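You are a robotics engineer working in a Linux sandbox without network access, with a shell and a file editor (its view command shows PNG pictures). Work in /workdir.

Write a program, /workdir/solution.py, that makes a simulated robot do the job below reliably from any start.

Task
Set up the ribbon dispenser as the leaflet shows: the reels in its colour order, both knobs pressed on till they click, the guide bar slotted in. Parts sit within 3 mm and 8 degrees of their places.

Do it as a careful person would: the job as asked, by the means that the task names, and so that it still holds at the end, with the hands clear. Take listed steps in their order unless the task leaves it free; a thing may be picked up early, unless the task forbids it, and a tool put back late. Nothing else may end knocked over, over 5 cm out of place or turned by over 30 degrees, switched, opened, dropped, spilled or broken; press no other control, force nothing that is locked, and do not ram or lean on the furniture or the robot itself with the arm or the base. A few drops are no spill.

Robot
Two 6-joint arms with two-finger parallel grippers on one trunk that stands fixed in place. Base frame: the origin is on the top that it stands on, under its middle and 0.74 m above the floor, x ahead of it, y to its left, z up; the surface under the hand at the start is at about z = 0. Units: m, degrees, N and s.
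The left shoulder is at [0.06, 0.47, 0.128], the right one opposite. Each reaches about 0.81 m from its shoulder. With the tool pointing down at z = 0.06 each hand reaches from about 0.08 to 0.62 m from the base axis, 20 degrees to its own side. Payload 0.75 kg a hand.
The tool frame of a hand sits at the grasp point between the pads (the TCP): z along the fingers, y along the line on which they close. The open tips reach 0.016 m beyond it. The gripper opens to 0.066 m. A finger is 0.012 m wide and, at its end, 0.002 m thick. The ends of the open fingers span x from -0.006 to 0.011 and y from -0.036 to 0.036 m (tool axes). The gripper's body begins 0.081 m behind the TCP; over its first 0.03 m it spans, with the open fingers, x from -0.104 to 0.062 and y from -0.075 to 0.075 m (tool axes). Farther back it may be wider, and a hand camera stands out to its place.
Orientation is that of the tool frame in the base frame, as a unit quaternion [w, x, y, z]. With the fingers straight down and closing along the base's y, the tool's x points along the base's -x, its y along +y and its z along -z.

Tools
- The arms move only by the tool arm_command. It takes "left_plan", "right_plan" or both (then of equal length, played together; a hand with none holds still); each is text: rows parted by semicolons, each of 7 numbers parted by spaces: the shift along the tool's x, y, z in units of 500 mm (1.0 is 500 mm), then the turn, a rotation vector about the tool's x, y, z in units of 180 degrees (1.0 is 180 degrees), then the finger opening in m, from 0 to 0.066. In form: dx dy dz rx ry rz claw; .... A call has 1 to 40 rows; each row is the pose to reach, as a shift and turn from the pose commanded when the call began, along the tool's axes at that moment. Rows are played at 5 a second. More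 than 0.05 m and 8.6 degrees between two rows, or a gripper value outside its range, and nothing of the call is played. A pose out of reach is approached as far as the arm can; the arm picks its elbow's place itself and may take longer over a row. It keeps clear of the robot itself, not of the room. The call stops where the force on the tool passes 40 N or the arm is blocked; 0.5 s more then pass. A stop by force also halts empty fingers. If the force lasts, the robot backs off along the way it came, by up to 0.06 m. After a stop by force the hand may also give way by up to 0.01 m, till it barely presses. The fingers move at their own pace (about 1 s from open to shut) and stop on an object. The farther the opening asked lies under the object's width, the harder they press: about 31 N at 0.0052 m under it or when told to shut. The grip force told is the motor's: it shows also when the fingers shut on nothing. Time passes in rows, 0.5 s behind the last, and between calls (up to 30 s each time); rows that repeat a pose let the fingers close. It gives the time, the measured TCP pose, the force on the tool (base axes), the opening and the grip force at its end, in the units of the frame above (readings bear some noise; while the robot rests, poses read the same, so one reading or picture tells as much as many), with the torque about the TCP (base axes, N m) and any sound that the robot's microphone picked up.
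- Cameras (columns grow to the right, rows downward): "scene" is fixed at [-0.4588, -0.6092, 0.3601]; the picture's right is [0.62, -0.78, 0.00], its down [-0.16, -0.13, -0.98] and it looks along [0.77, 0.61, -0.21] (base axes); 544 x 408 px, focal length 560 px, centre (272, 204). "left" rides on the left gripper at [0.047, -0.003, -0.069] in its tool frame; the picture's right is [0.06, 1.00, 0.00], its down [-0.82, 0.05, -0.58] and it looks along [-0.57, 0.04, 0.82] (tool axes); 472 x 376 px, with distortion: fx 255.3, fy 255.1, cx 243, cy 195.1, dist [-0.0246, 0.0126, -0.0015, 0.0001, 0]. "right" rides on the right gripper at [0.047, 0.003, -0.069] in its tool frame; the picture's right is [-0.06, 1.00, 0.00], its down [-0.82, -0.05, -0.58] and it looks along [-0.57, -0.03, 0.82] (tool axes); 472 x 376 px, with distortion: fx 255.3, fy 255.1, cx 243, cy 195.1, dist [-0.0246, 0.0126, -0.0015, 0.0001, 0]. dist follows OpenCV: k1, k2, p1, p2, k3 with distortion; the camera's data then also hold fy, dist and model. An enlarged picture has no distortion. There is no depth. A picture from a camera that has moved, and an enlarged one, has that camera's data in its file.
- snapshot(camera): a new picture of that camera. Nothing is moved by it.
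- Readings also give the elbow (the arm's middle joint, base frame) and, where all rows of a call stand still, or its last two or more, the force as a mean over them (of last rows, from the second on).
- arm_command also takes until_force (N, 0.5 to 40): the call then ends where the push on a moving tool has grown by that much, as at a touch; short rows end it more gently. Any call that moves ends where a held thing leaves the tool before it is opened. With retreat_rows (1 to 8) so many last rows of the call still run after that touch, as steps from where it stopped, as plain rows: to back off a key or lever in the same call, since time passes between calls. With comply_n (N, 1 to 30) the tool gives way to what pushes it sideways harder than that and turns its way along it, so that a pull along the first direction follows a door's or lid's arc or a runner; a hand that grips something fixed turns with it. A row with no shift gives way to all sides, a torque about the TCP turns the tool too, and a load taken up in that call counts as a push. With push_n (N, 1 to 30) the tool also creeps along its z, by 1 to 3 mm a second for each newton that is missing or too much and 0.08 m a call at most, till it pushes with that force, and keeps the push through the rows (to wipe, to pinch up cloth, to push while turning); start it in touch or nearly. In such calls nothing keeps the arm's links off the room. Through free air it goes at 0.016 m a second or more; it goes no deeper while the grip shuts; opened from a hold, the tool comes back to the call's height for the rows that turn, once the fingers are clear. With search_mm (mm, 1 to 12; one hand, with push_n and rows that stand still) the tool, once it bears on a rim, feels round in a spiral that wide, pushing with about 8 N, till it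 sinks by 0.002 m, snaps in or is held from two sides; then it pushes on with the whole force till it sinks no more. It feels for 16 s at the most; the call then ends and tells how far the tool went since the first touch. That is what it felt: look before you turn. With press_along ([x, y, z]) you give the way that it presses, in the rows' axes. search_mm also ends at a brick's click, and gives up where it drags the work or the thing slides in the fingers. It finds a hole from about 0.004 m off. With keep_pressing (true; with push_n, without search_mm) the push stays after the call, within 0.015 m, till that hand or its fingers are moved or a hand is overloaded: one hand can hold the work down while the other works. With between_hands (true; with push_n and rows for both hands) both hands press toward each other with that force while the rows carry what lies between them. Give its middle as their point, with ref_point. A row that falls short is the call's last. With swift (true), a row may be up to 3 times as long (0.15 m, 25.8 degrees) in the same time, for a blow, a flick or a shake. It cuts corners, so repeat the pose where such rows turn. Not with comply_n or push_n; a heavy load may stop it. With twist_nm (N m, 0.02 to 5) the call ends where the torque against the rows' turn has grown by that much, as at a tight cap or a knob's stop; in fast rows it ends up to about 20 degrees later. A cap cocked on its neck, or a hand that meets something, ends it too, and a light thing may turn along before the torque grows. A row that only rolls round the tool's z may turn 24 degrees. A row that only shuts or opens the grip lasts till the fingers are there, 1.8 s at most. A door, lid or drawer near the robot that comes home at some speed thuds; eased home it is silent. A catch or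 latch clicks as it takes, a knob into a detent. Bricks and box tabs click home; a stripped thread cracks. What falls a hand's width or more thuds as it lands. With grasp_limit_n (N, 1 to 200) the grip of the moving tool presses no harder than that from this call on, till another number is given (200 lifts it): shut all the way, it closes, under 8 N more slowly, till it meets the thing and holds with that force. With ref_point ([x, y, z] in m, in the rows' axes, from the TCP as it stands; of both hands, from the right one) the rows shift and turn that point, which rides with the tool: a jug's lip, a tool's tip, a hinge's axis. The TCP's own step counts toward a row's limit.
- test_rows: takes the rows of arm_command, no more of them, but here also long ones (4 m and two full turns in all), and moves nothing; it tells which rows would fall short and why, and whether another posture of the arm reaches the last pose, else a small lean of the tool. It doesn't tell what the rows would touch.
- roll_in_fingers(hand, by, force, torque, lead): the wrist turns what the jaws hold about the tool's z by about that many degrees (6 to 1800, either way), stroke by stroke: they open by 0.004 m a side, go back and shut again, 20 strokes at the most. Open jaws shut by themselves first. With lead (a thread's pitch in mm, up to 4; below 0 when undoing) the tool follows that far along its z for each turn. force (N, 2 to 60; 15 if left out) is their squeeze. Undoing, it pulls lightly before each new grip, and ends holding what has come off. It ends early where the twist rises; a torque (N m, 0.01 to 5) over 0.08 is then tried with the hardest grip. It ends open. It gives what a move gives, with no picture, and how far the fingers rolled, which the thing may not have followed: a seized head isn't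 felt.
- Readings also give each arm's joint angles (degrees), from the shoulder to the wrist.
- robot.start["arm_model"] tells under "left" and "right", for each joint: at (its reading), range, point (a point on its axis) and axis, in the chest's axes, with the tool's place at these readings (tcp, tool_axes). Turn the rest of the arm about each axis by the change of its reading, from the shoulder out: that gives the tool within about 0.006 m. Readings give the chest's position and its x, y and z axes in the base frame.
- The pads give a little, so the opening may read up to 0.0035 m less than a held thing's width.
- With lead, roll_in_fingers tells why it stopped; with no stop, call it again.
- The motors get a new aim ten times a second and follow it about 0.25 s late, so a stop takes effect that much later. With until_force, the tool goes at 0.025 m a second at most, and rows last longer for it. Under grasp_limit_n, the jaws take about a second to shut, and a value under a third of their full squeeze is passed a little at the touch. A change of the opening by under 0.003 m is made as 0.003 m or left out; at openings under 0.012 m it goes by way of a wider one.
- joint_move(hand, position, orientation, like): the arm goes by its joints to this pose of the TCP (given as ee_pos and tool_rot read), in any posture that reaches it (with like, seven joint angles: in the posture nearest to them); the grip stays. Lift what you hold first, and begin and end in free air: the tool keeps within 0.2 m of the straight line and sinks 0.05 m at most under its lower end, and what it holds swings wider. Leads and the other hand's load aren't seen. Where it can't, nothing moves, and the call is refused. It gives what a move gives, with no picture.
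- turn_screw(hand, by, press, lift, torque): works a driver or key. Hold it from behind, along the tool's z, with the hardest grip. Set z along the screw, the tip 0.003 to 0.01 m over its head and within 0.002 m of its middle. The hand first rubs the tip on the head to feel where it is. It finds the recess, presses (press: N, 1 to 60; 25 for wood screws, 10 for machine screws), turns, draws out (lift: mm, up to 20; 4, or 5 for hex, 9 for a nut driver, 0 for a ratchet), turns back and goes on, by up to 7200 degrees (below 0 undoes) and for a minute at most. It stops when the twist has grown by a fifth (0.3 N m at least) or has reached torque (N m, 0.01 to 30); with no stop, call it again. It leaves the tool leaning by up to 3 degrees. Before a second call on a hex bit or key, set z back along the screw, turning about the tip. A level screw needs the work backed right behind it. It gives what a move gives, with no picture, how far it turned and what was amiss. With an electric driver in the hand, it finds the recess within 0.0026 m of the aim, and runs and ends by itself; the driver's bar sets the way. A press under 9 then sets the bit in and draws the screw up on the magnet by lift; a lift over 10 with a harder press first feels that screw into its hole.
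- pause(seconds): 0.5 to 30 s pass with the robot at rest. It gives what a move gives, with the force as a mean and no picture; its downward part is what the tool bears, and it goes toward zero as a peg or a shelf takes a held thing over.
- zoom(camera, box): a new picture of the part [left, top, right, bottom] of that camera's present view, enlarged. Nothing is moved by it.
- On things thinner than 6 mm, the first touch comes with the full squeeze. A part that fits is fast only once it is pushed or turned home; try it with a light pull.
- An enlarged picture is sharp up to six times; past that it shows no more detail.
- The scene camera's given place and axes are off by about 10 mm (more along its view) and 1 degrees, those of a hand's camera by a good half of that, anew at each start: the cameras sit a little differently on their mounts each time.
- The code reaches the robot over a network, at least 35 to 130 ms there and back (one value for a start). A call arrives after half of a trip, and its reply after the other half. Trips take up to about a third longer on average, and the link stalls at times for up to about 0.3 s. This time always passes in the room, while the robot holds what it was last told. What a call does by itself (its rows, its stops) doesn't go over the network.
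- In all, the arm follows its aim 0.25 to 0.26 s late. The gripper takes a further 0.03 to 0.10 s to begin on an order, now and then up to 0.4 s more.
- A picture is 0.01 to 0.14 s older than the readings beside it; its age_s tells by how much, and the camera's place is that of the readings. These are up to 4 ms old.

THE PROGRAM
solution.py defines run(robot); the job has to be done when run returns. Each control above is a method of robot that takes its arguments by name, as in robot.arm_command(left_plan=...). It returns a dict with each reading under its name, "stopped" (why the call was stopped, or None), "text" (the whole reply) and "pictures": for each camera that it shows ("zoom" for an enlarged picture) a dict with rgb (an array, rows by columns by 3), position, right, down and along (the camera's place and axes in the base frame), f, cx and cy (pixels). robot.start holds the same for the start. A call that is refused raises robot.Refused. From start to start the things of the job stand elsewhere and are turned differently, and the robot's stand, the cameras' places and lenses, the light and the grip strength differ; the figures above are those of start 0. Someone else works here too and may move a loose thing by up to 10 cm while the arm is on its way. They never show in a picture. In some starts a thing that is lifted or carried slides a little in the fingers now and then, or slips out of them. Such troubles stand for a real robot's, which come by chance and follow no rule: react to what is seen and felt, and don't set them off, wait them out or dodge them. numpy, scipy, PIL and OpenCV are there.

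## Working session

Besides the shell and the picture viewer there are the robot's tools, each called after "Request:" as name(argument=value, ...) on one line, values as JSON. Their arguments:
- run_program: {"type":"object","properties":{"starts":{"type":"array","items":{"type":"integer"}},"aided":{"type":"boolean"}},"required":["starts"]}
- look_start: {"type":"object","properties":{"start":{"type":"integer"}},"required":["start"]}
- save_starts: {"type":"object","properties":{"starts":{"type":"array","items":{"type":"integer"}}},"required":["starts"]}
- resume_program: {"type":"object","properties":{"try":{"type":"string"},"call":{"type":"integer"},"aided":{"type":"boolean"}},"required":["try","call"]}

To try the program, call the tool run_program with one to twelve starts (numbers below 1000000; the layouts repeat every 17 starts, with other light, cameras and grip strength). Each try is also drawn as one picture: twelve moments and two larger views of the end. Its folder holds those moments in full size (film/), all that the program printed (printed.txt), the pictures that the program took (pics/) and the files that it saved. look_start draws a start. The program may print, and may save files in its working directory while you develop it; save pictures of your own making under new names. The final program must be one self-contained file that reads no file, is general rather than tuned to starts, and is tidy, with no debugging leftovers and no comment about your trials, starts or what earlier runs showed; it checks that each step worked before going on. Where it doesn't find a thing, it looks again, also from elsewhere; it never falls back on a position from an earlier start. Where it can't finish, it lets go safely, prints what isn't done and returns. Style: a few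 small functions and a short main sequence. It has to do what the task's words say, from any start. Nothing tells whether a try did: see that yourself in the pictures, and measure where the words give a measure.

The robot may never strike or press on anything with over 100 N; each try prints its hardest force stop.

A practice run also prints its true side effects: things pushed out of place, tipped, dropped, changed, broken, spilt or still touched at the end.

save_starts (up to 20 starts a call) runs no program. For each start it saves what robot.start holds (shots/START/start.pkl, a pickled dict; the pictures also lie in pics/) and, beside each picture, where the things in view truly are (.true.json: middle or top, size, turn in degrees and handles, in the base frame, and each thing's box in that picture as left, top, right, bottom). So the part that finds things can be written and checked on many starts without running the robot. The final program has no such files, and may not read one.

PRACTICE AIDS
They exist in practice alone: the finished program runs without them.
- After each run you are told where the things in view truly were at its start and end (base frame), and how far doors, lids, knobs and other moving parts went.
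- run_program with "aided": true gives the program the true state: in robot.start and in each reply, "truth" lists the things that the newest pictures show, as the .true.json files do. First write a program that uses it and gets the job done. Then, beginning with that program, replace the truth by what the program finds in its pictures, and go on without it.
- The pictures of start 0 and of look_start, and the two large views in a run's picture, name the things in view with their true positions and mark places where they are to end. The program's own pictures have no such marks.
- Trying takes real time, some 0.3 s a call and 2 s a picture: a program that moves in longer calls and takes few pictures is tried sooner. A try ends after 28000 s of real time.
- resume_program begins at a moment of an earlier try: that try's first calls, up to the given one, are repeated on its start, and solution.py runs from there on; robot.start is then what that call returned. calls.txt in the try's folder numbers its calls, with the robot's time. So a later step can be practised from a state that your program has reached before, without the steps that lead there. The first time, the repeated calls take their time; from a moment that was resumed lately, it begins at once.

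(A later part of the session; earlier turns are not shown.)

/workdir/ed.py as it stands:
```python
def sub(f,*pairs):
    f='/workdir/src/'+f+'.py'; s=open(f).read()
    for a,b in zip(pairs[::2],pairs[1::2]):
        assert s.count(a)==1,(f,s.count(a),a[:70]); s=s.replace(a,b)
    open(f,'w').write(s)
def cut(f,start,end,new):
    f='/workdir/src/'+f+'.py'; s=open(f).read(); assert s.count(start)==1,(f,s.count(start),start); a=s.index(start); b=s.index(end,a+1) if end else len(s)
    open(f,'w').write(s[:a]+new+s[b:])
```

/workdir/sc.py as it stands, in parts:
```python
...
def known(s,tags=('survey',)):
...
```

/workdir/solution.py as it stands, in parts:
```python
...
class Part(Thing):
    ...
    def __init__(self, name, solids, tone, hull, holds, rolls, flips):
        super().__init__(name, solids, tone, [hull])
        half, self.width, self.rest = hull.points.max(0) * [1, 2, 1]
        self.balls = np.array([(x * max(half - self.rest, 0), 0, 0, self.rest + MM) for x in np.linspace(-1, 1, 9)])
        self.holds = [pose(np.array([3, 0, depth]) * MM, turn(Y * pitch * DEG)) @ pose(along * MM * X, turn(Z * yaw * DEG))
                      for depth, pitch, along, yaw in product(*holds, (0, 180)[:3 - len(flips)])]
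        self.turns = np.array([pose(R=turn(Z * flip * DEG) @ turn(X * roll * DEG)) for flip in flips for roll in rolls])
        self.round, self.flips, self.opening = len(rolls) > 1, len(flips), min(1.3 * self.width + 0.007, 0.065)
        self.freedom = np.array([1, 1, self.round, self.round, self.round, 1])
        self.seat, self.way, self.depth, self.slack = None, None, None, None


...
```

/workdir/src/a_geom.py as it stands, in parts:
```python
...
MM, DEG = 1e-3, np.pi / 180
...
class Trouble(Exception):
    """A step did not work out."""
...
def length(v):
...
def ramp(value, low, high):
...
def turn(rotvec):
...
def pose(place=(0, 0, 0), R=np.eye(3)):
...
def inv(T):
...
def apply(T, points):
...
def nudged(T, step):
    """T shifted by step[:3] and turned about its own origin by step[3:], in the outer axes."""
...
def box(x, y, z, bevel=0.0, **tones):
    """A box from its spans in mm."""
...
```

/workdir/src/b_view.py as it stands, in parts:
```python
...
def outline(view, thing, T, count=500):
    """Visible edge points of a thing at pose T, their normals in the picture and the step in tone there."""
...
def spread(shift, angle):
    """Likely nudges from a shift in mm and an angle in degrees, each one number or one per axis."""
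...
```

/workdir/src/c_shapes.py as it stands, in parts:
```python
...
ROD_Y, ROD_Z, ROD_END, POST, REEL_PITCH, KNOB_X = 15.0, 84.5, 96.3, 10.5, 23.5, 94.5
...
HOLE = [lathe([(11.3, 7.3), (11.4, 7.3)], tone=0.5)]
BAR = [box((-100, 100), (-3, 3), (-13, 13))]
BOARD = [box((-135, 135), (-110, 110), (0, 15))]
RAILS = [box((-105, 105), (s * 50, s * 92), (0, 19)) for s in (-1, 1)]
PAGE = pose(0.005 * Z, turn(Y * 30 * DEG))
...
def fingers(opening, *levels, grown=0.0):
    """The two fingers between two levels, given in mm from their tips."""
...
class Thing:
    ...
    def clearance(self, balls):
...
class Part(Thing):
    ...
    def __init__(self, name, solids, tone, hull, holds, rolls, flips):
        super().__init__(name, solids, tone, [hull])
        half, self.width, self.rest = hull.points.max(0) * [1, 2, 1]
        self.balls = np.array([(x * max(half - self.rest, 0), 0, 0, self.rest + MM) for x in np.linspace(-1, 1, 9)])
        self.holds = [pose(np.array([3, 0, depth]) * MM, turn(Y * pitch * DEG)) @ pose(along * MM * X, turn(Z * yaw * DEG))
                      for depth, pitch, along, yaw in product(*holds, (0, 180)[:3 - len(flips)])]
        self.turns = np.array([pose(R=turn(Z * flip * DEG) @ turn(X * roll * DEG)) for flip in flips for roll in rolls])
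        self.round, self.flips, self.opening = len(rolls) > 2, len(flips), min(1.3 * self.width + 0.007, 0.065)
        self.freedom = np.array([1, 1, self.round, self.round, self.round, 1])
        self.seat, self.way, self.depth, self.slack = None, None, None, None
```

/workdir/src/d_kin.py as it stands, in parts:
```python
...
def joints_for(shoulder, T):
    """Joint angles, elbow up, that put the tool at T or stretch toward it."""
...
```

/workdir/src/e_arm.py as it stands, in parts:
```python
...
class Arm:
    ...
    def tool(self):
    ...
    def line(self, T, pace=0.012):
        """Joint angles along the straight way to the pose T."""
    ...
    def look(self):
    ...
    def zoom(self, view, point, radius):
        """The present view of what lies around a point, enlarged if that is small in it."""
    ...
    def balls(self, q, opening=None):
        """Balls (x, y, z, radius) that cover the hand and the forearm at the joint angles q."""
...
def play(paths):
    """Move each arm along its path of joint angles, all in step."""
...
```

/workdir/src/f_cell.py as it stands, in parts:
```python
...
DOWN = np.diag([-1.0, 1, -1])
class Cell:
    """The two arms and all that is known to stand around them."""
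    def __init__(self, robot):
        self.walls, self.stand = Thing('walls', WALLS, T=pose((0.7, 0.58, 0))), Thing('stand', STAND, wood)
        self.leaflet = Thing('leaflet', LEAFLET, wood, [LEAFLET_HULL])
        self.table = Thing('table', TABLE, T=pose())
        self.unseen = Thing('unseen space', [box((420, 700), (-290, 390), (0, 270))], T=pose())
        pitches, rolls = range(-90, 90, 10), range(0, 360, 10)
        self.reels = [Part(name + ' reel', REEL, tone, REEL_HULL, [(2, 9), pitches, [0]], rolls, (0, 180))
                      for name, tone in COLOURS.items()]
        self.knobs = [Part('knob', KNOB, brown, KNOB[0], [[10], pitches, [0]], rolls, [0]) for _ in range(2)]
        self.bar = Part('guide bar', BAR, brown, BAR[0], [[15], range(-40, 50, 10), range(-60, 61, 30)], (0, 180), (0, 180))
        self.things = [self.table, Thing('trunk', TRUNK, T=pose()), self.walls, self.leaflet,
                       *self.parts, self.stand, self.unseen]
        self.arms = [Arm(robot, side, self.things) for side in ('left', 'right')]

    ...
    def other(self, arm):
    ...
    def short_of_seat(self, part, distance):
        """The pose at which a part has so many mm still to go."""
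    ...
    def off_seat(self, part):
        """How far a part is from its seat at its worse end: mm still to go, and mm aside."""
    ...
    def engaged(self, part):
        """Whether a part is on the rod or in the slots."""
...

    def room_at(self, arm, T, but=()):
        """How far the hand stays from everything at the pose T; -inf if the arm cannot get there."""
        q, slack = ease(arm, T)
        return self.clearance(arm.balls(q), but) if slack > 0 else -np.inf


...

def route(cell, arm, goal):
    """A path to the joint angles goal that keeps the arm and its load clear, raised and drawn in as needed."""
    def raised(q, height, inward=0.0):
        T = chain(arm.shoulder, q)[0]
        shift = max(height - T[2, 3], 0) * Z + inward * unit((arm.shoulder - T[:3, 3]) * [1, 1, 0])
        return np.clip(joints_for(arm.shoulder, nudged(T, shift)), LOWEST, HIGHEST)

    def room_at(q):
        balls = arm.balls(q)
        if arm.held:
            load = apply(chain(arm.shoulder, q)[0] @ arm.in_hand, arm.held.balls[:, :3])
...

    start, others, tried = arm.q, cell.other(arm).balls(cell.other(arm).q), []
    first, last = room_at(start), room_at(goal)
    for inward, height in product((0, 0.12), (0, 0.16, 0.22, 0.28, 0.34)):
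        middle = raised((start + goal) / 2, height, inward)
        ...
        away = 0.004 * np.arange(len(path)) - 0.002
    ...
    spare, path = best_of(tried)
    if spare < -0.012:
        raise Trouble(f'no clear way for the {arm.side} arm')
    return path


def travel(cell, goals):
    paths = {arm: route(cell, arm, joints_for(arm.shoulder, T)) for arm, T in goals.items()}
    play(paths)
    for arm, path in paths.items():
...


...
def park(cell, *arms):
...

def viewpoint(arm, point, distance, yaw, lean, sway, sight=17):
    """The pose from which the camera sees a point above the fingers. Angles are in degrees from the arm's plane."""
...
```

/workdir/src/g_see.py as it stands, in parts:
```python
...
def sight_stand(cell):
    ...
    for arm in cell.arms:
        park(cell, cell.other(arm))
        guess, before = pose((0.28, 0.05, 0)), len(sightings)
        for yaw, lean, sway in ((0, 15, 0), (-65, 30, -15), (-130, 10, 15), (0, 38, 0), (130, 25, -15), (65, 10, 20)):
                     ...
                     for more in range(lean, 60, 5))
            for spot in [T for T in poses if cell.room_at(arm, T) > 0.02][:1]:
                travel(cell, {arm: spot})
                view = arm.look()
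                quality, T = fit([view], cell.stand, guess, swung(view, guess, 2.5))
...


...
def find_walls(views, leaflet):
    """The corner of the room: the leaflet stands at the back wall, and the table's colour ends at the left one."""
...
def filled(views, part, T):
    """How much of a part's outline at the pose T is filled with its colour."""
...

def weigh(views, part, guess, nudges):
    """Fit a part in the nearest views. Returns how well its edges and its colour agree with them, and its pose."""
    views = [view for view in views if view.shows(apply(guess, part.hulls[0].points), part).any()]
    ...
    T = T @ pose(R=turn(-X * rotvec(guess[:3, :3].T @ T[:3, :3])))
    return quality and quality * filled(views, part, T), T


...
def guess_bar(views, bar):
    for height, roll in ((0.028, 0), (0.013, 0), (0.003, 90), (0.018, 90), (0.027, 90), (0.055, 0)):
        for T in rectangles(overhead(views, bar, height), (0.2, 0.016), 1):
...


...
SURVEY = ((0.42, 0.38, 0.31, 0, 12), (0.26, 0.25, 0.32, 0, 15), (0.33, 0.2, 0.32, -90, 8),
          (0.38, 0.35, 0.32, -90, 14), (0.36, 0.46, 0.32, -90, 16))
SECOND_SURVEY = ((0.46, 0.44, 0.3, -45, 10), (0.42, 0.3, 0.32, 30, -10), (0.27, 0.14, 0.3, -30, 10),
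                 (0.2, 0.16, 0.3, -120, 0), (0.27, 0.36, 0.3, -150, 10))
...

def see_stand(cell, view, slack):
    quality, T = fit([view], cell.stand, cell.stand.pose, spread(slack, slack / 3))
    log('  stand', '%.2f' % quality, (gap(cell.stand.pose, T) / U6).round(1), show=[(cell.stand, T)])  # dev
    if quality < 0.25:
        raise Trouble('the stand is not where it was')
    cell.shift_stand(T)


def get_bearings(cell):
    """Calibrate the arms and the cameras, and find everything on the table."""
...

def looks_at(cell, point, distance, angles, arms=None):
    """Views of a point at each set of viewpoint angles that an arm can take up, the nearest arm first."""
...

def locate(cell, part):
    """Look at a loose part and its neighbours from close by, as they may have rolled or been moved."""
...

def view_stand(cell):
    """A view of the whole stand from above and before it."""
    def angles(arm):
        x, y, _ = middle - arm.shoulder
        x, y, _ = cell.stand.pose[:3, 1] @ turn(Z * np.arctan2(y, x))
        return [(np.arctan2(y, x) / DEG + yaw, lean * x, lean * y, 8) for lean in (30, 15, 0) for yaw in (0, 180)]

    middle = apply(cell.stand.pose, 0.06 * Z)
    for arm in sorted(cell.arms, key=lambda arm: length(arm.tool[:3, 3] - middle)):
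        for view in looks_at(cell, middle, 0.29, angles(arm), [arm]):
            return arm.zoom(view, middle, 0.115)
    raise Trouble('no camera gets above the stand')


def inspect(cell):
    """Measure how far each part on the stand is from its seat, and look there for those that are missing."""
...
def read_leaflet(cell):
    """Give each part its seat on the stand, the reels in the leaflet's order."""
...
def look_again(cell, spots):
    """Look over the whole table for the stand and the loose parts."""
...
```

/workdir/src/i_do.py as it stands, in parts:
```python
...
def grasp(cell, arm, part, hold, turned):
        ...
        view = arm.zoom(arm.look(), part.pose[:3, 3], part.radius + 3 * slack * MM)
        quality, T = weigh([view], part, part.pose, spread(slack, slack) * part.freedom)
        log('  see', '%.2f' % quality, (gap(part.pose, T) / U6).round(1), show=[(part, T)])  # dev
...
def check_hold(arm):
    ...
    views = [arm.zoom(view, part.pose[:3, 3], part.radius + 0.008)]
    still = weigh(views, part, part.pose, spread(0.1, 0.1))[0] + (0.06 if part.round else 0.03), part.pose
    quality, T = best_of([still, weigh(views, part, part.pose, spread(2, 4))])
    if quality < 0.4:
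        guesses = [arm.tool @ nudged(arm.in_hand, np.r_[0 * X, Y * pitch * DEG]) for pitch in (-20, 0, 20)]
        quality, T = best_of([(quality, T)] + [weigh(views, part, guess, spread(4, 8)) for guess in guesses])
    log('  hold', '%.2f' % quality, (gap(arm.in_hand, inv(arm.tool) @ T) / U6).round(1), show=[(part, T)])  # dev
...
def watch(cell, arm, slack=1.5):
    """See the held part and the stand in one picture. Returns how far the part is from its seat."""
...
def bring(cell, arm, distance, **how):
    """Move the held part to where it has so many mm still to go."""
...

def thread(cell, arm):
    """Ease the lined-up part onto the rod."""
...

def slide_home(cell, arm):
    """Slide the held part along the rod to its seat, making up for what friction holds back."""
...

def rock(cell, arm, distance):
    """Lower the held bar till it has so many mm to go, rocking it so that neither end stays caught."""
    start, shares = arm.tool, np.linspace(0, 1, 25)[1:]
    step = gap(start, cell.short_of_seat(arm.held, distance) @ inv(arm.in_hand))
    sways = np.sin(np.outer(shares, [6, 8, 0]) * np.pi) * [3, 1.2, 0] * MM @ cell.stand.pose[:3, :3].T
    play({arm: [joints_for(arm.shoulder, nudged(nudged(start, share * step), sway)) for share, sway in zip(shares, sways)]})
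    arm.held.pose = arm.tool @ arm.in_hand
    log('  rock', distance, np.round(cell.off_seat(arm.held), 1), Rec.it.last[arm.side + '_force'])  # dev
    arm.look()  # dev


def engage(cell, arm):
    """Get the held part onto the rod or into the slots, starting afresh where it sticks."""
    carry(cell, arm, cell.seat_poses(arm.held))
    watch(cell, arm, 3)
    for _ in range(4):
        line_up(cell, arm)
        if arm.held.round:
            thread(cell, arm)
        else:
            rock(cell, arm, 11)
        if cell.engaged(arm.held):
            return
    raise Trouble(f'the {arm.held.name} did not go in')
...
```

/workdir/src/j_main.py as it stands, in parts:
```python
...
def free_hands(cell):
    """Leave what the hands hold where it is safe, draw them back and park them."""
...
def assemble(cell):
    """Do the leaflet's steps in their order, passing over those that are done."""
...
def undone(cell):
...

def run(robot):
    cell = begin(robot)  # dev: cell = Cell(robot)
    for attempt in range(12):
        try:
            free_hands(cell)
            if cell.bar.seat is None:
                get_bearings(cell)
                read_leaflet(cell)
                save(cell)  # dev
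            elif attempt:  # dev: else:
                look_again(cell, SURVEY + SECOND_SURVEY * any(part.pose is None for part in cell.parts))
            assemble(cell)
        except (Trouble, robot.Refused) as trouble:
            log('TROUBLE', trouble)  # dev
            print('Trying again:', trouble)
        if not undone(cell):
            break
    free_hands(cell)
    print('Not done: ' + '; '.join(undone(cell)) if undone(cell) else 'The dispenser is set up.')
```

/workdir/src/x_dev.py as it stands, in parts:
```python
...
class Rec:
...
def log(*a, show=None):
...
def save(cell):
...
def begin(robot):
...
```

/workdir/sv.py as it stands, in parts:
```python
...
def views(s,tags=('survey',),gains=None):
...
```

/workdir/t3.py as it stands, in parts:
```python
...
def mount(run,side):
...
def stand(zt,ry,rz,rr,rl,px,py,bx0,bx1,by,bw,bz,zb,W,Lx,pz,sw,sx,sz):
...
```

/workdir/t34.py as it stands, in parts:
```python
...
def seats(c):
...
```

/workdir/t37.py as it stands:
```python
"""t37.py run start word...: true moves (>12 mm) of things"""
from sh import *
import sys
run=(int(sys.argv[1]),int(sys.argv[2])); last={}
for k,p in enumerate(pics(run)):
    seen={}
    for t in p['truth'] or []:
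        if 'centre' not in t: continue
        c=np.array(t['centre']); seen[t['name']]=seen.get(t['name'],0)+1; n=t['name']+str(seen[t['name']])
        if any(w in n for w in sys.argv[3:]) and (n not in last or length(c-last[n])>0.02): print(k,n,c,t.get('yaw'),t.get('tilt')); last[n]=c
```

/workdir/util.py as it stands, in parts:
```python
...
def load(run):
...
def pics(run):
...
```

```bash
cd /workdir && python sh.py 17 18 95 97 211 213 215 217 223 227 -s 0.6 -c 4 2>&1 | head; grep -n examine runs/017_start*/log.txt | cut -c10-100 | head -70
```

```text
start18/log.txt:331: 588s c413 p211   examine 0.47 0.78 hole 0.15 -0.5298698227385571
start18/log.txt:417: 724s c537 p280   examine 0.42 0.66 hole 0.06 -0.41300539678532444
start18/log.txt:464: 769s c583 p307   examine 0.53 0.66 hole 0.43 0.05301242966324654
start18/log.txt:465: 774s c586 p309   examine 0.70 0.55 hole 0.67 0.5714449220427859
start18/log.txt:534: 896s c695 p368   examine 0.54 0.65 hole 0.44 0.0458246301144607
start18/log.txt:535: 901s c698 p370   examine 0.70 0.55 hole 0.67 0.5699192744280352
start18/log.txt:622:1037s c823 p437   examine 0.55 0.64 hole 0.44 0.056905875774290064
start18/log.txt:623:1042s c826 p439   examine 0.69 0.56 hole 0.64 0.5739164800543443
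start19/log.txt:353: 446s c369 p182   examine 0.42 0.69 hole 0.05 -0.4425758623176984
start19/log.txt:392: 484s c409 p205   examine 0.51 0.79 hole 0.07 -0.486350167573326
start20/log.txt:310: 468s c325 p145   examine 0.54 0.75 hole 0.12 -0.385650795773019
start20/log.txt:385: 532s c400 p188   examine 0.48 0.79 hole 0.04 -0.4452157963306314
start23/log.txt:318: 464s c363 p184   examine 0.52 0.75 hole 0.33 -0.4027124677968926
start23/log.txt:371: 516s c418 p215   examine 0.44 0.69 hole 0.06 -0.4024686893128194
start24/log.txt:327: 459s c393 p216   examine 0.49 0.77 hole 0.04 -0.5058463837906653
start24/log.txt:377: 505s c443 p245   examine 0.37 0.51 hole 0.16 -0.3175293631022908
start25/log.txt:295: 421s c350 p188   examine 0.35 0.55 hole 0.04 -0.35666885059105785
start25/log.txt:350: 469s c404 p219   examine 0.39 0.72 hole 0.07 -0.5489152768078902
start26/log.txt:321: 444s c372 p193   examine 0.48 0.68 hole 0.14 -0.42258064432282044
start26/log.txt:360: 484s c412 p216   examine 0.45 0.76 hole 0.05 -0.5403165183513651
start28/log.txt:337: 552s c356 p156   examine 0.47 0.69 hole 0.03 -0.46768792001805104
start28/log.txt:384: 607s c405 p183   examine 0.41 0.63 hole 0.10 -0.33148889342805926
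start30/log.txt:303: 438s c346 p174   examine 0.46 0.76 hole 0.05 -0.4710004536728473
start30/log.txt:342: 477s c386 p197   examine 0.47 0.79 hole 0.11 -0.578404212147797
start30/log.txt:358: 549s c435 p224   examine 0.46 0.75 hole 0.12 -0.5461568758064588
start33/log.txt:431: 832s c626 p331   examine 0.43 0.77 hole 0.04 -0.5444903942395336
start33/log.txt:486: 878s c680 p362   examine 0.39 0.61 hole 0.03 -0.41167155993882887
```

View /workdir/v/a.png

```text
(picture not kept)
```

```bash
cd /workdir && cat > t43.py <<'E'
"""t43.py run start word p0 p1: estimated and true pose of a part in the stand frame, at pictures where both were fitted"""
from sh import *
import sys
def rows(run,word,p0=0,p1=9999):
    L=load(run); P=pics(run); S={}
    for n,kw,x in L:
        if n=='note' and kw=='show':
            for nm,T in x[1]:
                if T is not None: S.setdefault(x[0],{})[nm]=T
    for k,d in S.items():
        nm=[n for n in d if word in n]
        if p0<=k<=p1 and 'stand' in d and nm and len(d)==2:
            tr=(P[k]['truth'] or [])+(P[k-1]['truth'] if P[k]['zoom'] else [])
            st=[t for t in tr if 'stand' in t['name']]; pt=[t for t in tr if t['name'].endswith(word)]
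            if not st or not pt: continue
            A=pose((*st[0]['centre'][:2],0),turn(Z*st[0]['yaw']*DEG))
            if A[:3,0]@d['stand'][:3,0]<0: A=A@pose(R=turn(Z*np.pi))
            E=inv(d['stand'])@d[nm[0]]; t=min(pt,key=lambda t:length(apply(inv(A),t['centre'])-E[:3,3]))
            yield k,E,apply(inv(A),t['centre']),t,st[0]
if __name__=='__main__':
    a=sys.argv
    for k,E,c,t,st in rows((int(a[1]),int(a[2])),a[3],int(a[4]),int(a[5])):
        print(k,(E[:3,3]/MM).round(1),(E[1:3,0]/DEG).round(1),'true',(c/MM).round(1),t['yaw'],t['tilt'],t['foot_top_z'],'stand',st['centre'][:2],st['yaw'])
E
python t43.py 17 18 knob 219 470 2>&1 | head -70
```

```text
219 [-118.7   36.5  139.8] [ 0.1 -0.5] true [-119.5   36.7  140. ] 84.0 90 [0.12, 0.159] stand [0.296, 0.064] 174.0
221 [-121.9   16.4   84.1] [ 0.  -0.2] true [-122.5   17.3   84. ] 84.0 90 [0.064, 0.104] stand [0.296, 0.064] 174.0
223 [-108.8   15.1   84.2] [0.1 0. ] true [-109.2   15.7   84. ] 84.0 90 [0.064, 0.104] stand [0.296, 0.064] 174.0
225 [-107.4   16.1   85. ] [-0.   1.6] true [-106.3   16.    85. ] 83.0 90 [0.065, 0.104] stand [0.296, 0.063] 174.0
227 [-107.1   16.1   85.2] [-0.8  0.1] true [-106.6   15.1   85. ] 81.0 89 [0.065, 0.105] stand [0.295, 0.062] 173.0
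229 [-122.4   15.2   83.6] [-1.2 -2.2] true [-122.8   15.2   83. ] 81.0 89 [0.063, 0.103] stand [0.295, 0.062] 173.0
231 [-109.3   15.3   83.5] [-0.2 -0.1] true [-109.6   14.8   83. ] 84.0 91 [0.064, 0.103] stand [0.295, 0.062] 173.0
233 [-106.9   15.8   84.5] [0.3 1.5] true [-106.8   16.1   84. ] 83.0 90 [0.064, 0.104] stand [0.295, 0.062] 173.0
235 [-106.5   15.7   84.8] [-0.5  0.1] true [-107.    14.2   84. ] 81.0 89 [0.065, 0.104] stand [0.294, 0.061] 172.0
237 [-121.7   14.5   83. ] [-1.1 -1.8] true [-122.2   14.1   83. ] 81.0 89 [0.063, 0.103] stand [0.294, 0.061] 172.0
239 [-111.4   14.8   83.2] [-0.1  0.1] true [-111.1   14.7   83. ] 83.0 91 [0.063, 0.103] stand [0.294, 0.061] 172.0
241 [-122.    15.    83.1] [-0.1  0.3] true [-122.3   15.1   83. ] 83.0 91 [0.063, 0.103] stand [0.294, 0.061] 172.0
243 [-110.7   14.9   84.9] [0.  0.1] true [-111.1   14.7   85. ] 83.0 91 [0.065, 0.104] stand [0.294, 0.061] 172.0
245 [-107.2   15.8   84.7] [-0.2 -0.1] true [-107.3   16.2   85. ] 82.0 90 [0.065, 0.104] stand [0.294, 0.06] 172.0
247 [-106.6   15.1   84.6] [-0.  -0.2] true [-106.7   15.5   85. ] 81.0 90 [0.065, 0.104] stand [0.292, 0.058] 171.0
249 [-122.8   14.4   83.9] [ 0.  -0.1] true [-122.9   15.    84. ] 81.0 90 [0.064, 0.103] stand [0.292, 0.057] 171.0
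251 [-109.1   15.3   84.3] [ 0.2 -0.2] true [-108.9   16.2   84. ] 81.0 90 [0.064, 0.104] stand [0.292, 0.057] 171.0
253 [-107.5   16.5   85.5] [-0.5 -0.2] true [-107.1   17.5   85. ] 80.0 90 [0.066, 0.105] stand [0.292, 0.057] 171.0
288 [-122.8   -1.8  141.7] [ 0.3 -0.6] true [-123.3   -1.3  141. ] 81.0 90 [0.124, 0.158] stand [0.292, 0.057] 171.0
290 [-121.2   15.3   86.3] [-0.2 -0.5] true [-120.9   15.3   86. ] 80.0 90 [0.068, 0.103] stand [0.292, 0.057] 171.0
292 [-110.3   15.    86.4] [-0.3 -0.1] true [-109.7   15.    86. ] 78.0 91 [0.069, 0.103] stand [0.292, 0.057] 171.0
294 [-123.1   12.8   84.6] [0.2 0.2] true [-122.7   14.    84. ] 78.0 91 [0.067, 0.101] stand [0.292, 0.057] 171.0
296 [-110.3   15.6   84.6] [ 0.1 -0.2] true [-109.9   16.    84. ] 79.0 90 [0.067, 0.101] stand [0.292, 0.057] 171.0
298 [-103.3   15.6   84.7] [-0.2  0. ] true [-102.8   16.1   84. ] 79.0 90 [0.067, 0.101] stand [0.291, 0.059] 171.0
300 [-103.2   15.7   84.8] [-0.3  0. ] true [-102.8   16.1   84. ] 79.0 90 [0.067, 0.101] stand [0.291, 0.059] 171.0
302 [-95.5  14.9  84.6] [ 0.2 -0.5] true [-95.4  14.3  84. ] 81.0 90 [0.067, 0.101] stand [0.291, 0.059] 171.0
317 [130.3  16.3 142.6] [-0.   0.1] true [130.   16.5 144. ] -91.0 92 [0.127, 0.162] stand [0.291, 0.059] 171.0
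319 [121.7  15.1  83.7] [-0.4  0.5] true [120.1  15.   85. ] -90.0 92 [0.067, 0.102] stand [0.291, 0.059] 171.0
321 [111.   14.9  85.1] [0.4 0.1] true [109.9  15.4  87. ] -92.0 92 [0.069, 0.104] stand [0.291, 0.059] 171.0
323 [108.6  16.7  84. ] [ 0.6 -0.3] true [107.7  17.1  85. ] -94.0 92 [0.068, 0.103] stand [0.291, 0.059] 171.0
325 [121.1  14.5  85.3] [ 0. -0.] true [120.1  15.   87. ] -92.0 92 [0.069, 0.104] stand [0.291, 0.059] 171.0
327 [109.9  14.5  84.7] [-0.1  0. ] true [109.1  14.2  86. ] -91.0 92 [0.069, 0.104] stand [0.291, 0.059] 171.0
329 [108.6  17.5  84.1] [ 0.6 -0.3] true [107.5  18.   86. ] -94.0 92 [0.068, 0.103] stand [0.291, 0.059] 171.0
331 [121.   14.3  85.4] [-0.   0.3] true [120.1  15.   87. ] -90.0 92 [0.069, 0.105] stand [0.291, 0.059] 171.0
333 [109.6  15.3  84.3] [ 0.2 -0. ] true [109.   15.2  86. ] -92.0 92 [0.068, 0.103] stand [0.291, 0.059] 171.0
335 [108.7  18.2  84.2] [ 0.9 -0.3] true [107.5  18.   86. ] -94.0 92 [0.068, 0.103] stand [0.291, 0.059] 171.0
337 [121.5  13.9  84.7] [-0.2  0.3] true [120.3  14.   86. ] -91.0 92 [0.069, 0.104] stand [0.291, 0.059] 171.0
339 [109.9  14.7  84.4] [0.1 0. ] true [109.   15.2  86. ] -91.0 92 [0.068, 0.103] stand [0.291, 0.059] 171.0
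341 [108.6  17.4  84.1] [ 0.7 -0.4] true [107.5  18.   86. ] -94.0 91 [0.068, 0.103] stand [0.291, 0.059] 171.0
378 [126.   15.4 144. ] [-0.2  0.4] true [125.1  15.8 144. ] -90.0 91 [0.128, 0.16] stand [0.291, 0.059] 171.0
380 [120.   14.4  84. ] [-0.3  0.1] true [120.1  15.   84. ] -93.0 91 [0.068, 0.1] stand [0.291, 0.059] 171.0
382 [109.9  16.7  85.3] [-0.1 -0. ] true [109.6  17.4  85. ] -94.0 91 [0.069, 0.101] stand [0.291, 0.059] 171.0
384 [121.7  14.3  83.7] [ 0. -0.] true [121.1  15.1  84. ] -94.0 91 [0.068, 0.1] stand [0.291, 0.059] 171.0
386 [110.3  15.8  84.9] [-0.1 -0.2] true [109.8  16.4  85. ] -95.0 91 [0.069, 0.101] stand [0.291, 0.059] 171.0
388 [107.   15.4  82.9] [ 0.4 -0.6] true [105.8  15.8  84. ] -94.0 91 [0.068, 0.1] stand [0.291, 0.058] 171.0
390 [121.3  13.5  84.5] [-0.   0.2] true [120.3  14.   86. ] -89.0 91 [0.07, 0.102] stand [0.291, 0.058] 171.0
392 [110.4  15.4  85.2] [-0.1 -0.1] true [109.   15.2  86. ] -91.0 91 [0.07, 0.102] stand [0.291, 0.058] 171.0
394 [107.6  17.7  84.2] [ 0.3 -0.8] true [107.5  18.   85. ] -93.0 91 [0.069, 0.101] stand [0.291, 0.058] 171.0
396 [121.8  14.1  84. ] [0.5 0.4] true [121.3  14.1  85. ] -88.0 92 [0.069, 0.101] stand [0.291, 0.058] 171.0
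398 [110.2  15.8  84.5] [0.3 0.3] true [108.8  16.2  86. ] -89.0 91 [0.069, 0.102] stand [0.291, 0.058] 171.0
400 [108.2  17.3  83.7] [ 0.9 -0.5] true [107.5  18.   85. ] -94.0 91 [0.069, 0.101] stand [0.291, 0.058] 171.0
402 [121.9  14.   83.2] [0.  0.1] true [121.3  14.1  84. ] -90.0 91 [0.068, 0.101] stand [0.291, 0.058] 171.0
404 [109.   16.9  84.5] [0.4 0. ] true [107.7  17.1  86. ] -91.0 91 [0.07, 0.102] stand [0.291, 0.058] 171.0
406 [120.9  13.9  84.1] [ 0.2 -0.1] true [120.3  14.   85. ] -91.0 91 [0.069, 0.101] stand [0.291, 0.058] 171.0
408 [110.3  14.9  84.6] [ 0.1 -0. ] true [109.   15.2  86. ] -90.0 91 [0.07, 0.102] stand [0.291, 0.058] 171.0
410 [108.1  16.8  83.7] [ 0.5 -0.6] true [106.7  16.9  85. ] -94.0 91 [0.069, 0.101] stand [0.291, 0.058] 171.0
447 [129.6  15.9 144.6] [ 0.  -0.6] true [129.   16.4 145. ] -93.0 91 [0.129, 0.162] stand [0.291, 0.058] 171.0
449 [121.7  14.8  84.9] [0.  0.2] true [121.1  15.1  85. ] -90.0 92 [0.068, 0.102] stand [0.291, 0.058] 171.0
451 [110.5  14.8  84.6] [ 0.1 -0.3] true [109.9  15.4  85. ] -92.0 91 [0.068, 0.101] stand [0.291, 0.058] 171.0
453 [108.   17.8  84.8] [ 0.7 -0.4] true [107.7  17.2  85. ] -93.0 91 [0.068, 0.102] stand [0.292, 0.058] 172.0
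455 [121.   14.7  85.4] [0. 0.] true [121.2  14.   86. ] -90.0 92 [0.069, 0.102] stand [0.292, 0.058] 172.0
457 [109.7  16.   85. ] [0.3 0. ] true [109.9  15.4  85. ] -90.0 92 [0.068, 0.102] stand [0.292, 0.058] 172.0
459 [120.8  14.5  85.4] [-0.2 -0. ] true [121.2  14.   86. ] -90.0 92 [0.069, 0.102] stand [0.292, 0.058] 172.0
461 [110.4  14.7  84.6] [ 0.1 -0. ] true [110.2  13.5  85. ] -91.0 91 [0.068, 0.102] stand [0.292, 0.058] 172.0
463 [101.6  15.3  83.9] [-0.  -0.3] true [102.   14.3  84. ] -92.0 91 [0.067, 0.101] stand [0.292, 0.058] 172.0
465 [101.4  15.4  83.8] [-0.1 -0.3] true [101.   14.2  84. ] -92.0 91 [0.067, 0.101] stand [0.292, 0.058] 172.0
467 [96.6 15.  83.7] [0.1 0.3] true [95.9 14.5 84. ] -90.0 92 [0.067, 0.101] stand [0.292, 0.058] 172.0
```

```bash
cd /workdir && cat > t44.py <<'E'
"""t44.py run starts...: pushes onto the rod: before / after"""
from t43 import *
import glob
run=int(sys.argv[1]); out=[]
for d in sorted(glob.glob('runs/%03d_*'%run)):
    s=int(d.split('start')[1])
    for word in ('reel','knob'):
        R=[(k,E[:3,3]/MM) for k,E,*_ in rows((run,s),word)]
        for (k,a),(k2,b) in zip(R,R[1:]):
            if 108.5<abs(a[0])<114 and abs(b[0])<abs(a[0])-.3 and k2-k<=2 and abs(a[2]-84.5)<4:
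                out.append((word,s,k,a[1]-15,a[2]-84.5,abs(b[0]),b[1]-15,b[2]-84.5))
for word in ('reel','knob'):
    o=[x for x in out if x[0]==word]; print(word,len(o),'in',sum(x[5]<104.8 for x in o))
    print(' '.join('[%d p%d %.1f %.1f > %.1f %.1f %.1f]'%x[1:] for x in o if x[5]>=104.8))
E
python t44.py 17 2>&1 | head -20
```

```text
reel 60 in 58
[20 p135 -0.4 0.3 > 106.3 -0.6 -0.3] [26 p172 -0.0 1.0 > 106.4 1.2 0.2]
knob 38 in 18
[18 p223 0.1 -0.3 > 107.4 1.1 0.5] [18 p231 0.3 -1.0 > 106.9 0.8 0.0] [18 p243 -0.1 0.4 > 107.2 0.8 0.2] [18 p251 0.3 -0.2 > 107.5 1.5 1.0] [18 p321 -0.1 0.6 > 108.6 1.7 -0.5] [18 p327 -0.5 0.2 > 108.6 2.5 -0.4] [18 p333 0.3 -0.2 > 108.7 3.2 -0.3] [18 p339 -0.3 -0.1 > 108.6 2.4 -0.4] [18 p386 0.8 0.4 > 107.0 0.4 -1.6] [18 p392 0.4 0.7 > 107.6 2.7 -0.3] [18 p398 0.8 0.0 > 108.2 2.3 -0.8] [18 p408 -0.1 0.1 > 108.1 1.8 -0.8] [18 p451 -0.2 0.1 > 108.0 2.8 0.3] [20 p161 0.7 -0.1 > 107.4 0.7 0.0] [20 p169 -0.1 0.2 > 107.6 0.3 1.2] [20 p200 0.5 -0.2 > 106.4 0.3 -0.3] [23 p196 -0.6 0.5 > 107.4 0.9 1.2] [24 p228 0.2 1.0 > 107.3 3.0 -0.1] [24 p257 -0.5 0.7 > 107.9 0.3 1.0] [26 p232 -0.6 -0.0 > 107.3 1.6 0.4]
```

```bash
cd /workdir && sed -n '162,182p;385,412p' runs/017_start33/log.txt | grep -v 'miss\|absent' | cut -c1-150; echo; sed -n '342,346p' runs/017_start30/log.txt; python t37.py 17 30 knob | head -5;  python t37.py 17 33 reel | awk '$1>115 && $1<185' | head
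```

```text
 309s c235 p122 SAVE
 318s c239 p123 move yellow reel right cost 5.9 pitch 60 [ 0.54  -0.32   0.027]
 339s c242 p125   see 0.21 [ 0.6 -0.3 -0.2  1.3 -3.4 -0. ]
 339s c242 p125 TROUBLE the yellow reel is not where it was
 386s c282 p147   stand 0.68 [ 0.1 -0.4 -0.6  0.1 -0.5  0. ]
 386s c282 p147   inspect green reel 0.45 [-1.3  1.1]
 386s c282 p147   inspect blue reel 0.44 [0.8 1. ]
 386s c282 p147   inspect guide bar 0.04 False
 386s c282 p147 found purple reel 0.59 [ 0.268 -0.044  0.028  0.995  0.096  0.001]
 386s c282 p147 found guide bar 0.08 [ 0.283 -0.034  0.083 -0.36  -0.489  0.795]
 414s c286 p148 move yellow reel right cost 5.9 pitch 60 [ 0.54  -0.32   0.027]
 436s c289 p150   see 0.16 [ 0.9 -0.1  1.5  3.8  0.3  1.3]
 436s c289 p150 TROUBLE the yellow reel is not where it was
 483s c329 p172   stand 0.67 [ 0.4 -0.  -0.7  0.1 -0.4  0.1]
 483s c329 p172   inspect green reel 0.46 [-1.6  1.1]
 483s c329 p172   inspect blue reel 0.45 [1.1 1. ]
 483s c329 p172   inspect guide bar 0.04 False
 756s c567 p300   hold 0.67 [-0.  0.  0. -0.  0.  0.]
 756s c567 p300   stand 0.70 [ 0.1  0.5 -0.3  0.2 -0.1  0. ]
 756s c567 p300   off [39.6  1. ]
 758s c570 p302   hold 0.69 [-0.  0.  0. -0. -0. -0.]
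 758s c570 p302   stand 0.58 [ 0.3 -0.4 -0.2  0.1 -0.2  0.1]
 758s c570 p302   off [29.3  0.4]
 758s c572 p304   hold 0.69 [-0.  0.  0.  0.  0. -0.]
 758s c572 p304   stand 0.58 [ 0.1 -0.3 -0.2 -0.1  0.1  0. ]
 758s c572 p304   off [29.1  0.3]
 760s c575 p306   hold 0.59 [-0. -0. -0. -0. -0.  0.]
 760s c575 p306   stand 0.00 [0. 0. 0. 0. 0. 0.]
 760s c575 p306 TROUBLE the stand is not where it was
 794s c601 p318   stand 0.60 [ 0.7  0.1 -1.2 -0.1 -0.4  0.2]
 794s c601 p318   inspect green reel 0.47 [-1.  1.]
 794s c601 p318   inspect blue reel 0.50 [-1.2  1. ]
 794s c601 p318   inspect yellow reel 0.23 [-1.1  0.6]
 794s c601 p318   inspect pink reel 0.38 [-1.4  0.7]
 794s c601 p318   inspect red reel 0.23 [0.9 0.9]
 794s c601 p318   inspect purple reel 0.47 [2.3 0.7]
 794s c601 p318 found guide bar 0.10 [ 0.298  0.131  0.095 -0.73   0.117  0.673]
 807s c604 p320   see 0.47 [-0.   1.  -0.6 -0.   0.1  0.3]
 808s c607 p322   see 0.51 [-0.1  0.1  0.1  0.  -0.1  0.1]

 477s c386 p197   examine 0.47 0.79 hole 0.11 -0.578404212147797
 477s c386 p197 move knob right cost 1.2 pitch 160 False
 480s c389 p199   see 0.01 [ 4.3 -3.7 -0.3  0.   0.   0.3]
 480s c389 p199 TROUBLE the knob is not where it was
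 527s c429 p221   stand 0.56 [ 0.2 -0.5 -1.2 -0.  -0.3  0.2]
0 end knob1 [0.282 0.254 0.029] 3.0 90
0 end knob2 [ 0.303 -0.204  0.029] 165.0 90
179 end knob1 [0.281 0.254 0.078] 2.0 90
181 end knob1 [0.33  0.143 0.142] -179.0 90
183 end knob1 [0.33  0.136 0.084] 180.0 90
178 ribbon reel2 [ 0.412 -0.156  0.071] -156.0 68
180 ribbon reel2 [ 0.54  -0.344  0.078] -93.0 3
182 ribbon reel2 [ 0.544 -0.316  0.027] -90.0 19
```

```bash
cd /workdir && python sh.py 17 33 123 125 148 150 302 304 305 306 -s 0.6 -c 4 2>&1 | head
```

```text
(no output)
```

View /workdir/v/a.png

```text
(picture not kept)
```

```bash
cd /workdir && cp -r src old/src_017 && cat > e1.py <<'E'
from ed import *
sub('c_shapes',"BAR = [box((-100, 100), (-3, 3), (-13, 13))]\n",
"""BAR = [box((-100, 100), (-3, 3), (-13, 13))]
BAR += [box((n * REEL_PITCH - 9.35, n * REEL_PITCH + 9.35), (-3.02, 3.02), (1.7, 4.7), tone=0.5) for n in (-3, -2, -1, 1, 2, 3)]
""", "len(rolls) > 2", "len(rolls) > 1")
sub('f_cell',"range(-60, 61, 30)], (0, 180), (0, 180))","range(-60, 61, 30)], [0], (0, 180))",
'''def route(cell, arm, goal):
    """A path to the joint angles goal that keeps the arm and its load clear, raised and drawn in as needed."""''',
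'''def route(cell, arm, T):
    """A path to the pose T that keeps the arm and its load clear, raised and bent as needed; None if there is none."""''',
"    start, others, tried = arm.q, cell.other(arm).balls(cell.other(arm).q), []\n    first, last = room_at(start), room_at(goal)\n",
"    start, goal, others = arm.q, joints_for(arm.shoulder, T), cell.other(arm).balls(cell.other(arm).q)\n    first, last, tried = room_at(start), room_at(goal), []\n",
"product((0, 0.12), (0,","product((0, 0.12, -0.1), (0,",
"""    if spare < -0.012:
        raise Trouble(f'no clear way for the {arm.side} arm')
    return path
""","""    return path if spare > -0.012 else None
""",
"""    paths = {arm: route(cell, arm, joints_for(arm.shoulder, T)) for arm, T in goals.items()}
""","""    paths = {arm: route(cell, arm, T) for arm, T in goals.items()}
    if not all(paths.values()):
        raise Trouble('there is no clear way for the arm')
""",
"def viewpoint(",'''def visit(cell, arm, spots):
    """Take a hand to the first of these poses that it can get to. Returns whether there is one."""
    for T in spots:
        if cell.room_at(arm, T) > 0.018:
            park(cell, cell.other(arm))
            if route(cell, arm, T):
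                travel(cell, {arm: T})
                return True
    return False


def viewpoint(''',
"def room_at(self, arm, T, but=()):","def room_at(self, arm, T):","self.clearance(arm.balls(q), but) if","self.clearance(arm.balls(q)) if")
sub('g_see',"        park(cell, cell.other(arm))\n        guess, before","        guess, before",
"""            for spot in [T for T in poses if cell.room_at(arm, T) > 0.02][:1]:
                travel(cell, {arm: spot})
""","""            if visit(cell, arm, poses):
""",
'''def weigh(views, part, guess, nudges):
    """Fit a part in the nearest views. Returns how well its edges and its colour agree with them, and its pose."""''',
'''def weigh(views, part, guess, nudges, full=1.0):
    """Fit a part in the nearest views. Returns how well its edges and its colour agree with them, and its pose.

    full is the share of its colour that is enough."""''',
"quality * filled(views, part, T), T","quality * ramp(filled(views, part, T), 0, full), T",
"((0.028, 0), (0.013, 0), (0.003, 90), (0.018, 90), (0.027, 90), (0.055, 0)):","[(0.028, 0), (0.013, 0), *product((0.003, 0.018, 0.027), (90, -90)), (0.055, 0)]:")
cut('g_see',"def looks_at(","def locate(",'''def looks_at(cell, point, distance, angles):
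    """Views of a point at each set of viewpoint angles that an arm can take up, the nearest arm first."""
    for angle in angles:
        for arm in sorted(cell.arms, key=lambda arm: length(arm.shoulder - point)):
            if visit(cell, arm, [viewpoint(arm, point, distance, *angle)]):
                yield arm.look()
                break


''')
cut('g_see',"def view_stand(","def inspect(",'''def view_stand(cell):
    """A view of the whole stand from above and before it."""
    middle = apply(cell.stand.pose, 0.06 * Z)
    for lean, sway in product((30, 18, 42, 0, -15), (0, 15, -15)):
        facing = cell.stand.pose[:3, :3] @ turn(np.array([lean, sway, 0]) * DEG)
        for arm in sorted(cell.arms, key=lambda arm: length(arm.tool[:3, 3] - middle)):
            if visit(cell, arm, (sighted(arm, middle, distance, facing @ turn(Z * yaw * DEG), 12)
                                 for distance, yaw in product((0.29, 0.26, 0.33), (90, -90)))):
                return arm.zoom(arm.look(), middle, 0.115)
    raise Trouble('no camera gets above the stand')


''')
cut('f_cell',"def viewpoint(",None,'''def sighted(arm, point, distance, R, sight):
    """The pose from which the camera looks down the z of R at a point, so many degrees off the fingers' line."""
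    tilted = R @ DOWN @ turn(Y * sight * DEG)
    return pose(point + distance * R[:, 2] - tilted @ arm.mount[:3, 3], tilted)


def viewpoint(arm, point, distance, yaw, lean, sway):
    """The pose from which the camera sees a point above the fingers. Angles are in degrees from the arm's plane."""
    x, y, _ = point - arm.shoulder
    R = turn(Z * np.arctan2(y, x)) @ turn(np.array([sway, -lean, 0]) * DEG) @ turn(Z * yaw * DEG)
    return sighted(arm, point, distance, R, 17)
''')
sub('g_see',"""def see_stand(cell, view, slack):
""",'''def see_stand(cell, view, slack):
    """Find the stand again within about slack mm, if enough of it is in the view."""
    if len(outline(view, cell.stand, cell.stand.pose)[0]) < 60:
        return
''')
sub('i_do',"spread(slack, slack) * part.freedom)","spread(slack, slack) * part.freedom, 0.6)",
"spread(0.1, 0.1))[0]","spread(0.1, 0.1), 0.6)[0]","part.pose, spread(2, 4))])","part.pose, spread(2, 4), 0.6)])","spread(4, 8)) for","spread(4, 8), 0.6) for")
cut('i_do',"def rock(","def engage(","")
cut('i_do',"def thread(","def slide_home(",'''def rock(cell, arm, distance):
    """Move the held part on till it has so many mm to go, rocking it so that it does not stay caught on an edge."""
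    part, shares = arm.held, np.linspace(0, 1, 25)[1:]
    across = np.array([2.7 * np.cross(part.way, Y), 1.4 * Y]) * MM @ cell.stand.pose[:3, :3].T
    sways = np.sin(np.outer(shares, [6, 8]) * np.pi) @ across
    distances = np.interp(shares, (0, 1), (cell.off_seat(part)[0], distance))
    poses = [nudged(cell.short_of_seat(part, far), sway) for far, sway in zip(distances, sways)]
    play({arm: [joints_for(arm.shoulder, T @ inv(arm.in_hand)) for T in poses]})
    part.pose = arm.tool @ arm.in_hand
    log('  rock', distance, np.round(cell.off_seat(arm.held), 1), Rec.it.last[arm.side + '_force'])  # dev
    part.round or arm.look()  # dev


def thread(cell, arm):
    """Ease the lined-up part onto the rod."""
    bring(cell, arm, arm.held.depth - 6, pace=0.003)
    watch(cell, arm)
    if not cell.engaged(arm.held):
        rock(cell, arm, arm.held.depth - 8)
        watch(cell, arm)


''')
cut('j_main',"def run(",None,'''def run(robot):
    cell = begin(robot)  # dev: cell = Cell(robot)
    for attempt in range(12):  # dev: for _ in range(12):
        try:
            free_hands(cell)
            if cell.bar.seat is None:
                get_bearings(cell)
                read_leaflet(cell)
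                save(cell)  # dev
            elif attempt:  # dev: else:
                look_again(cell, SURVEY + SECOND_SURVEY * any(part.pose is None for part in cell.parts))
            assemble(cell)
            faults = undone(cell)
        except (Trouble, robot.Refused) as trouble:
            faults = [str(trouble), *undone(cell)]
        if not faults:
            break
        log('TROUBLE', faults[0])  # dev
        print('Trying again:', faults[0])
    free_hands(cell)
    print('Not done: ' + '; '.join(faults) if faults else 'The dispenser is set up.')
''')
E
python e1.py && cat > t45.py <<'E'
from t34 import *
for s in range(17):
    c,V=known(s); seats(c); out=[]
    for r in c.parts: r.pose=c.short_of_seat(r,0)
    c.walls.pose=find_walls(V,c.leaflet)
    middle = apply(c.stand.pose, 0.06 * Z)
    for lean, sway in product((30, 18, 42, 0, -15), (0, 15, -15)):
        facing = c.stand.pose[:3, :3] @ turn(np.array([lean, sway, 0]) * DEG)
        n=[sum(c.room_at(a,sighted(a, middle, d, facing @ turn(Z * yaw * DEG), 12))>.018 for d,yaw in product((0.29, 0.26, 0.33), (90, -90))) for a in c.arms]
        out.append('%d%d'%tuple(n)+' '*(sway<0))
    print(s,c.stand.pose[:2,3],round(np.arctan2(*c.stand.pose[1::-1,0])/DEG),' '.join(out))
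E
python t45.py 2>&1 | head -30
```

```text
0 [0.2891 0.0553] -87 41 14 60  61 16 60  32 23 50  40 03 60  10 01 50 
1 [0.2979 0.066 ] 175 60 60 60  60 60 40  60 60 60  30 52 20  13 33 03 
2 [0.2918 0.0269] -46 06 06 46  03 06 53  06 05 25  22 03 60  40 00 60 
3 [0.2905 0.0012] 169 60 60 50  50 60 30  60 60 60  23 30 02  04 23 03 
4 [0.2872 0.0242] 111 00 60 00  00 60 00  00 30 00  21 60 03  33 61 06 
5 [ 0.2469 -0.0075] 25 06 04 06  06 03 06  06 06 06  03 00 25  20 50 53 
6 [0.2985 0.0187] 168 60 60 40  50 60 30  60 60 60  22 30 01  03 22 03 
7 [0.2855 0.0362] 30 05 01 06  03 00 06  06 03 06  00 30 13  30 60 61 
8 [0.2807 0.052 ] -95 30 13 60  60 26 60  30 33 60  30 05 60  10 02 40 
9 [0.33   0.0629] -53 16 06 63  23 04 63  16 04 44  30 02 60  30 00 60 
10 [0.2793 0.0993] 9 05 03 16  23 12 33  06 06 06  40 30 22  60 60 60 
11 [0.2934 0.0585] 46 01 00 06  00 10 06  02 00 06  30 00 33  60 30 52 
12 [0.2252 0.0266] 46 06 00 06  04 10 06  06 01 06  31 40 26  60 60 43 
13 [0.3088 0.0182] -89 63 16 60  42 06 60  33 03 40  20 04 60  00 02 30 
14 [0.2259 0.0676] -68 33 05 30  32 06 30  22 03 00  60 03 60  60 01 60 
15 [0.2589 0.0507] -5 06 06 03  13 03 23  06 06 03  31 30 50  60 40 60 
16 [0.2771 0.042 ] 8 06 03 06  03 03 16  06 06 06  32 30 33  60 40 60 
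```

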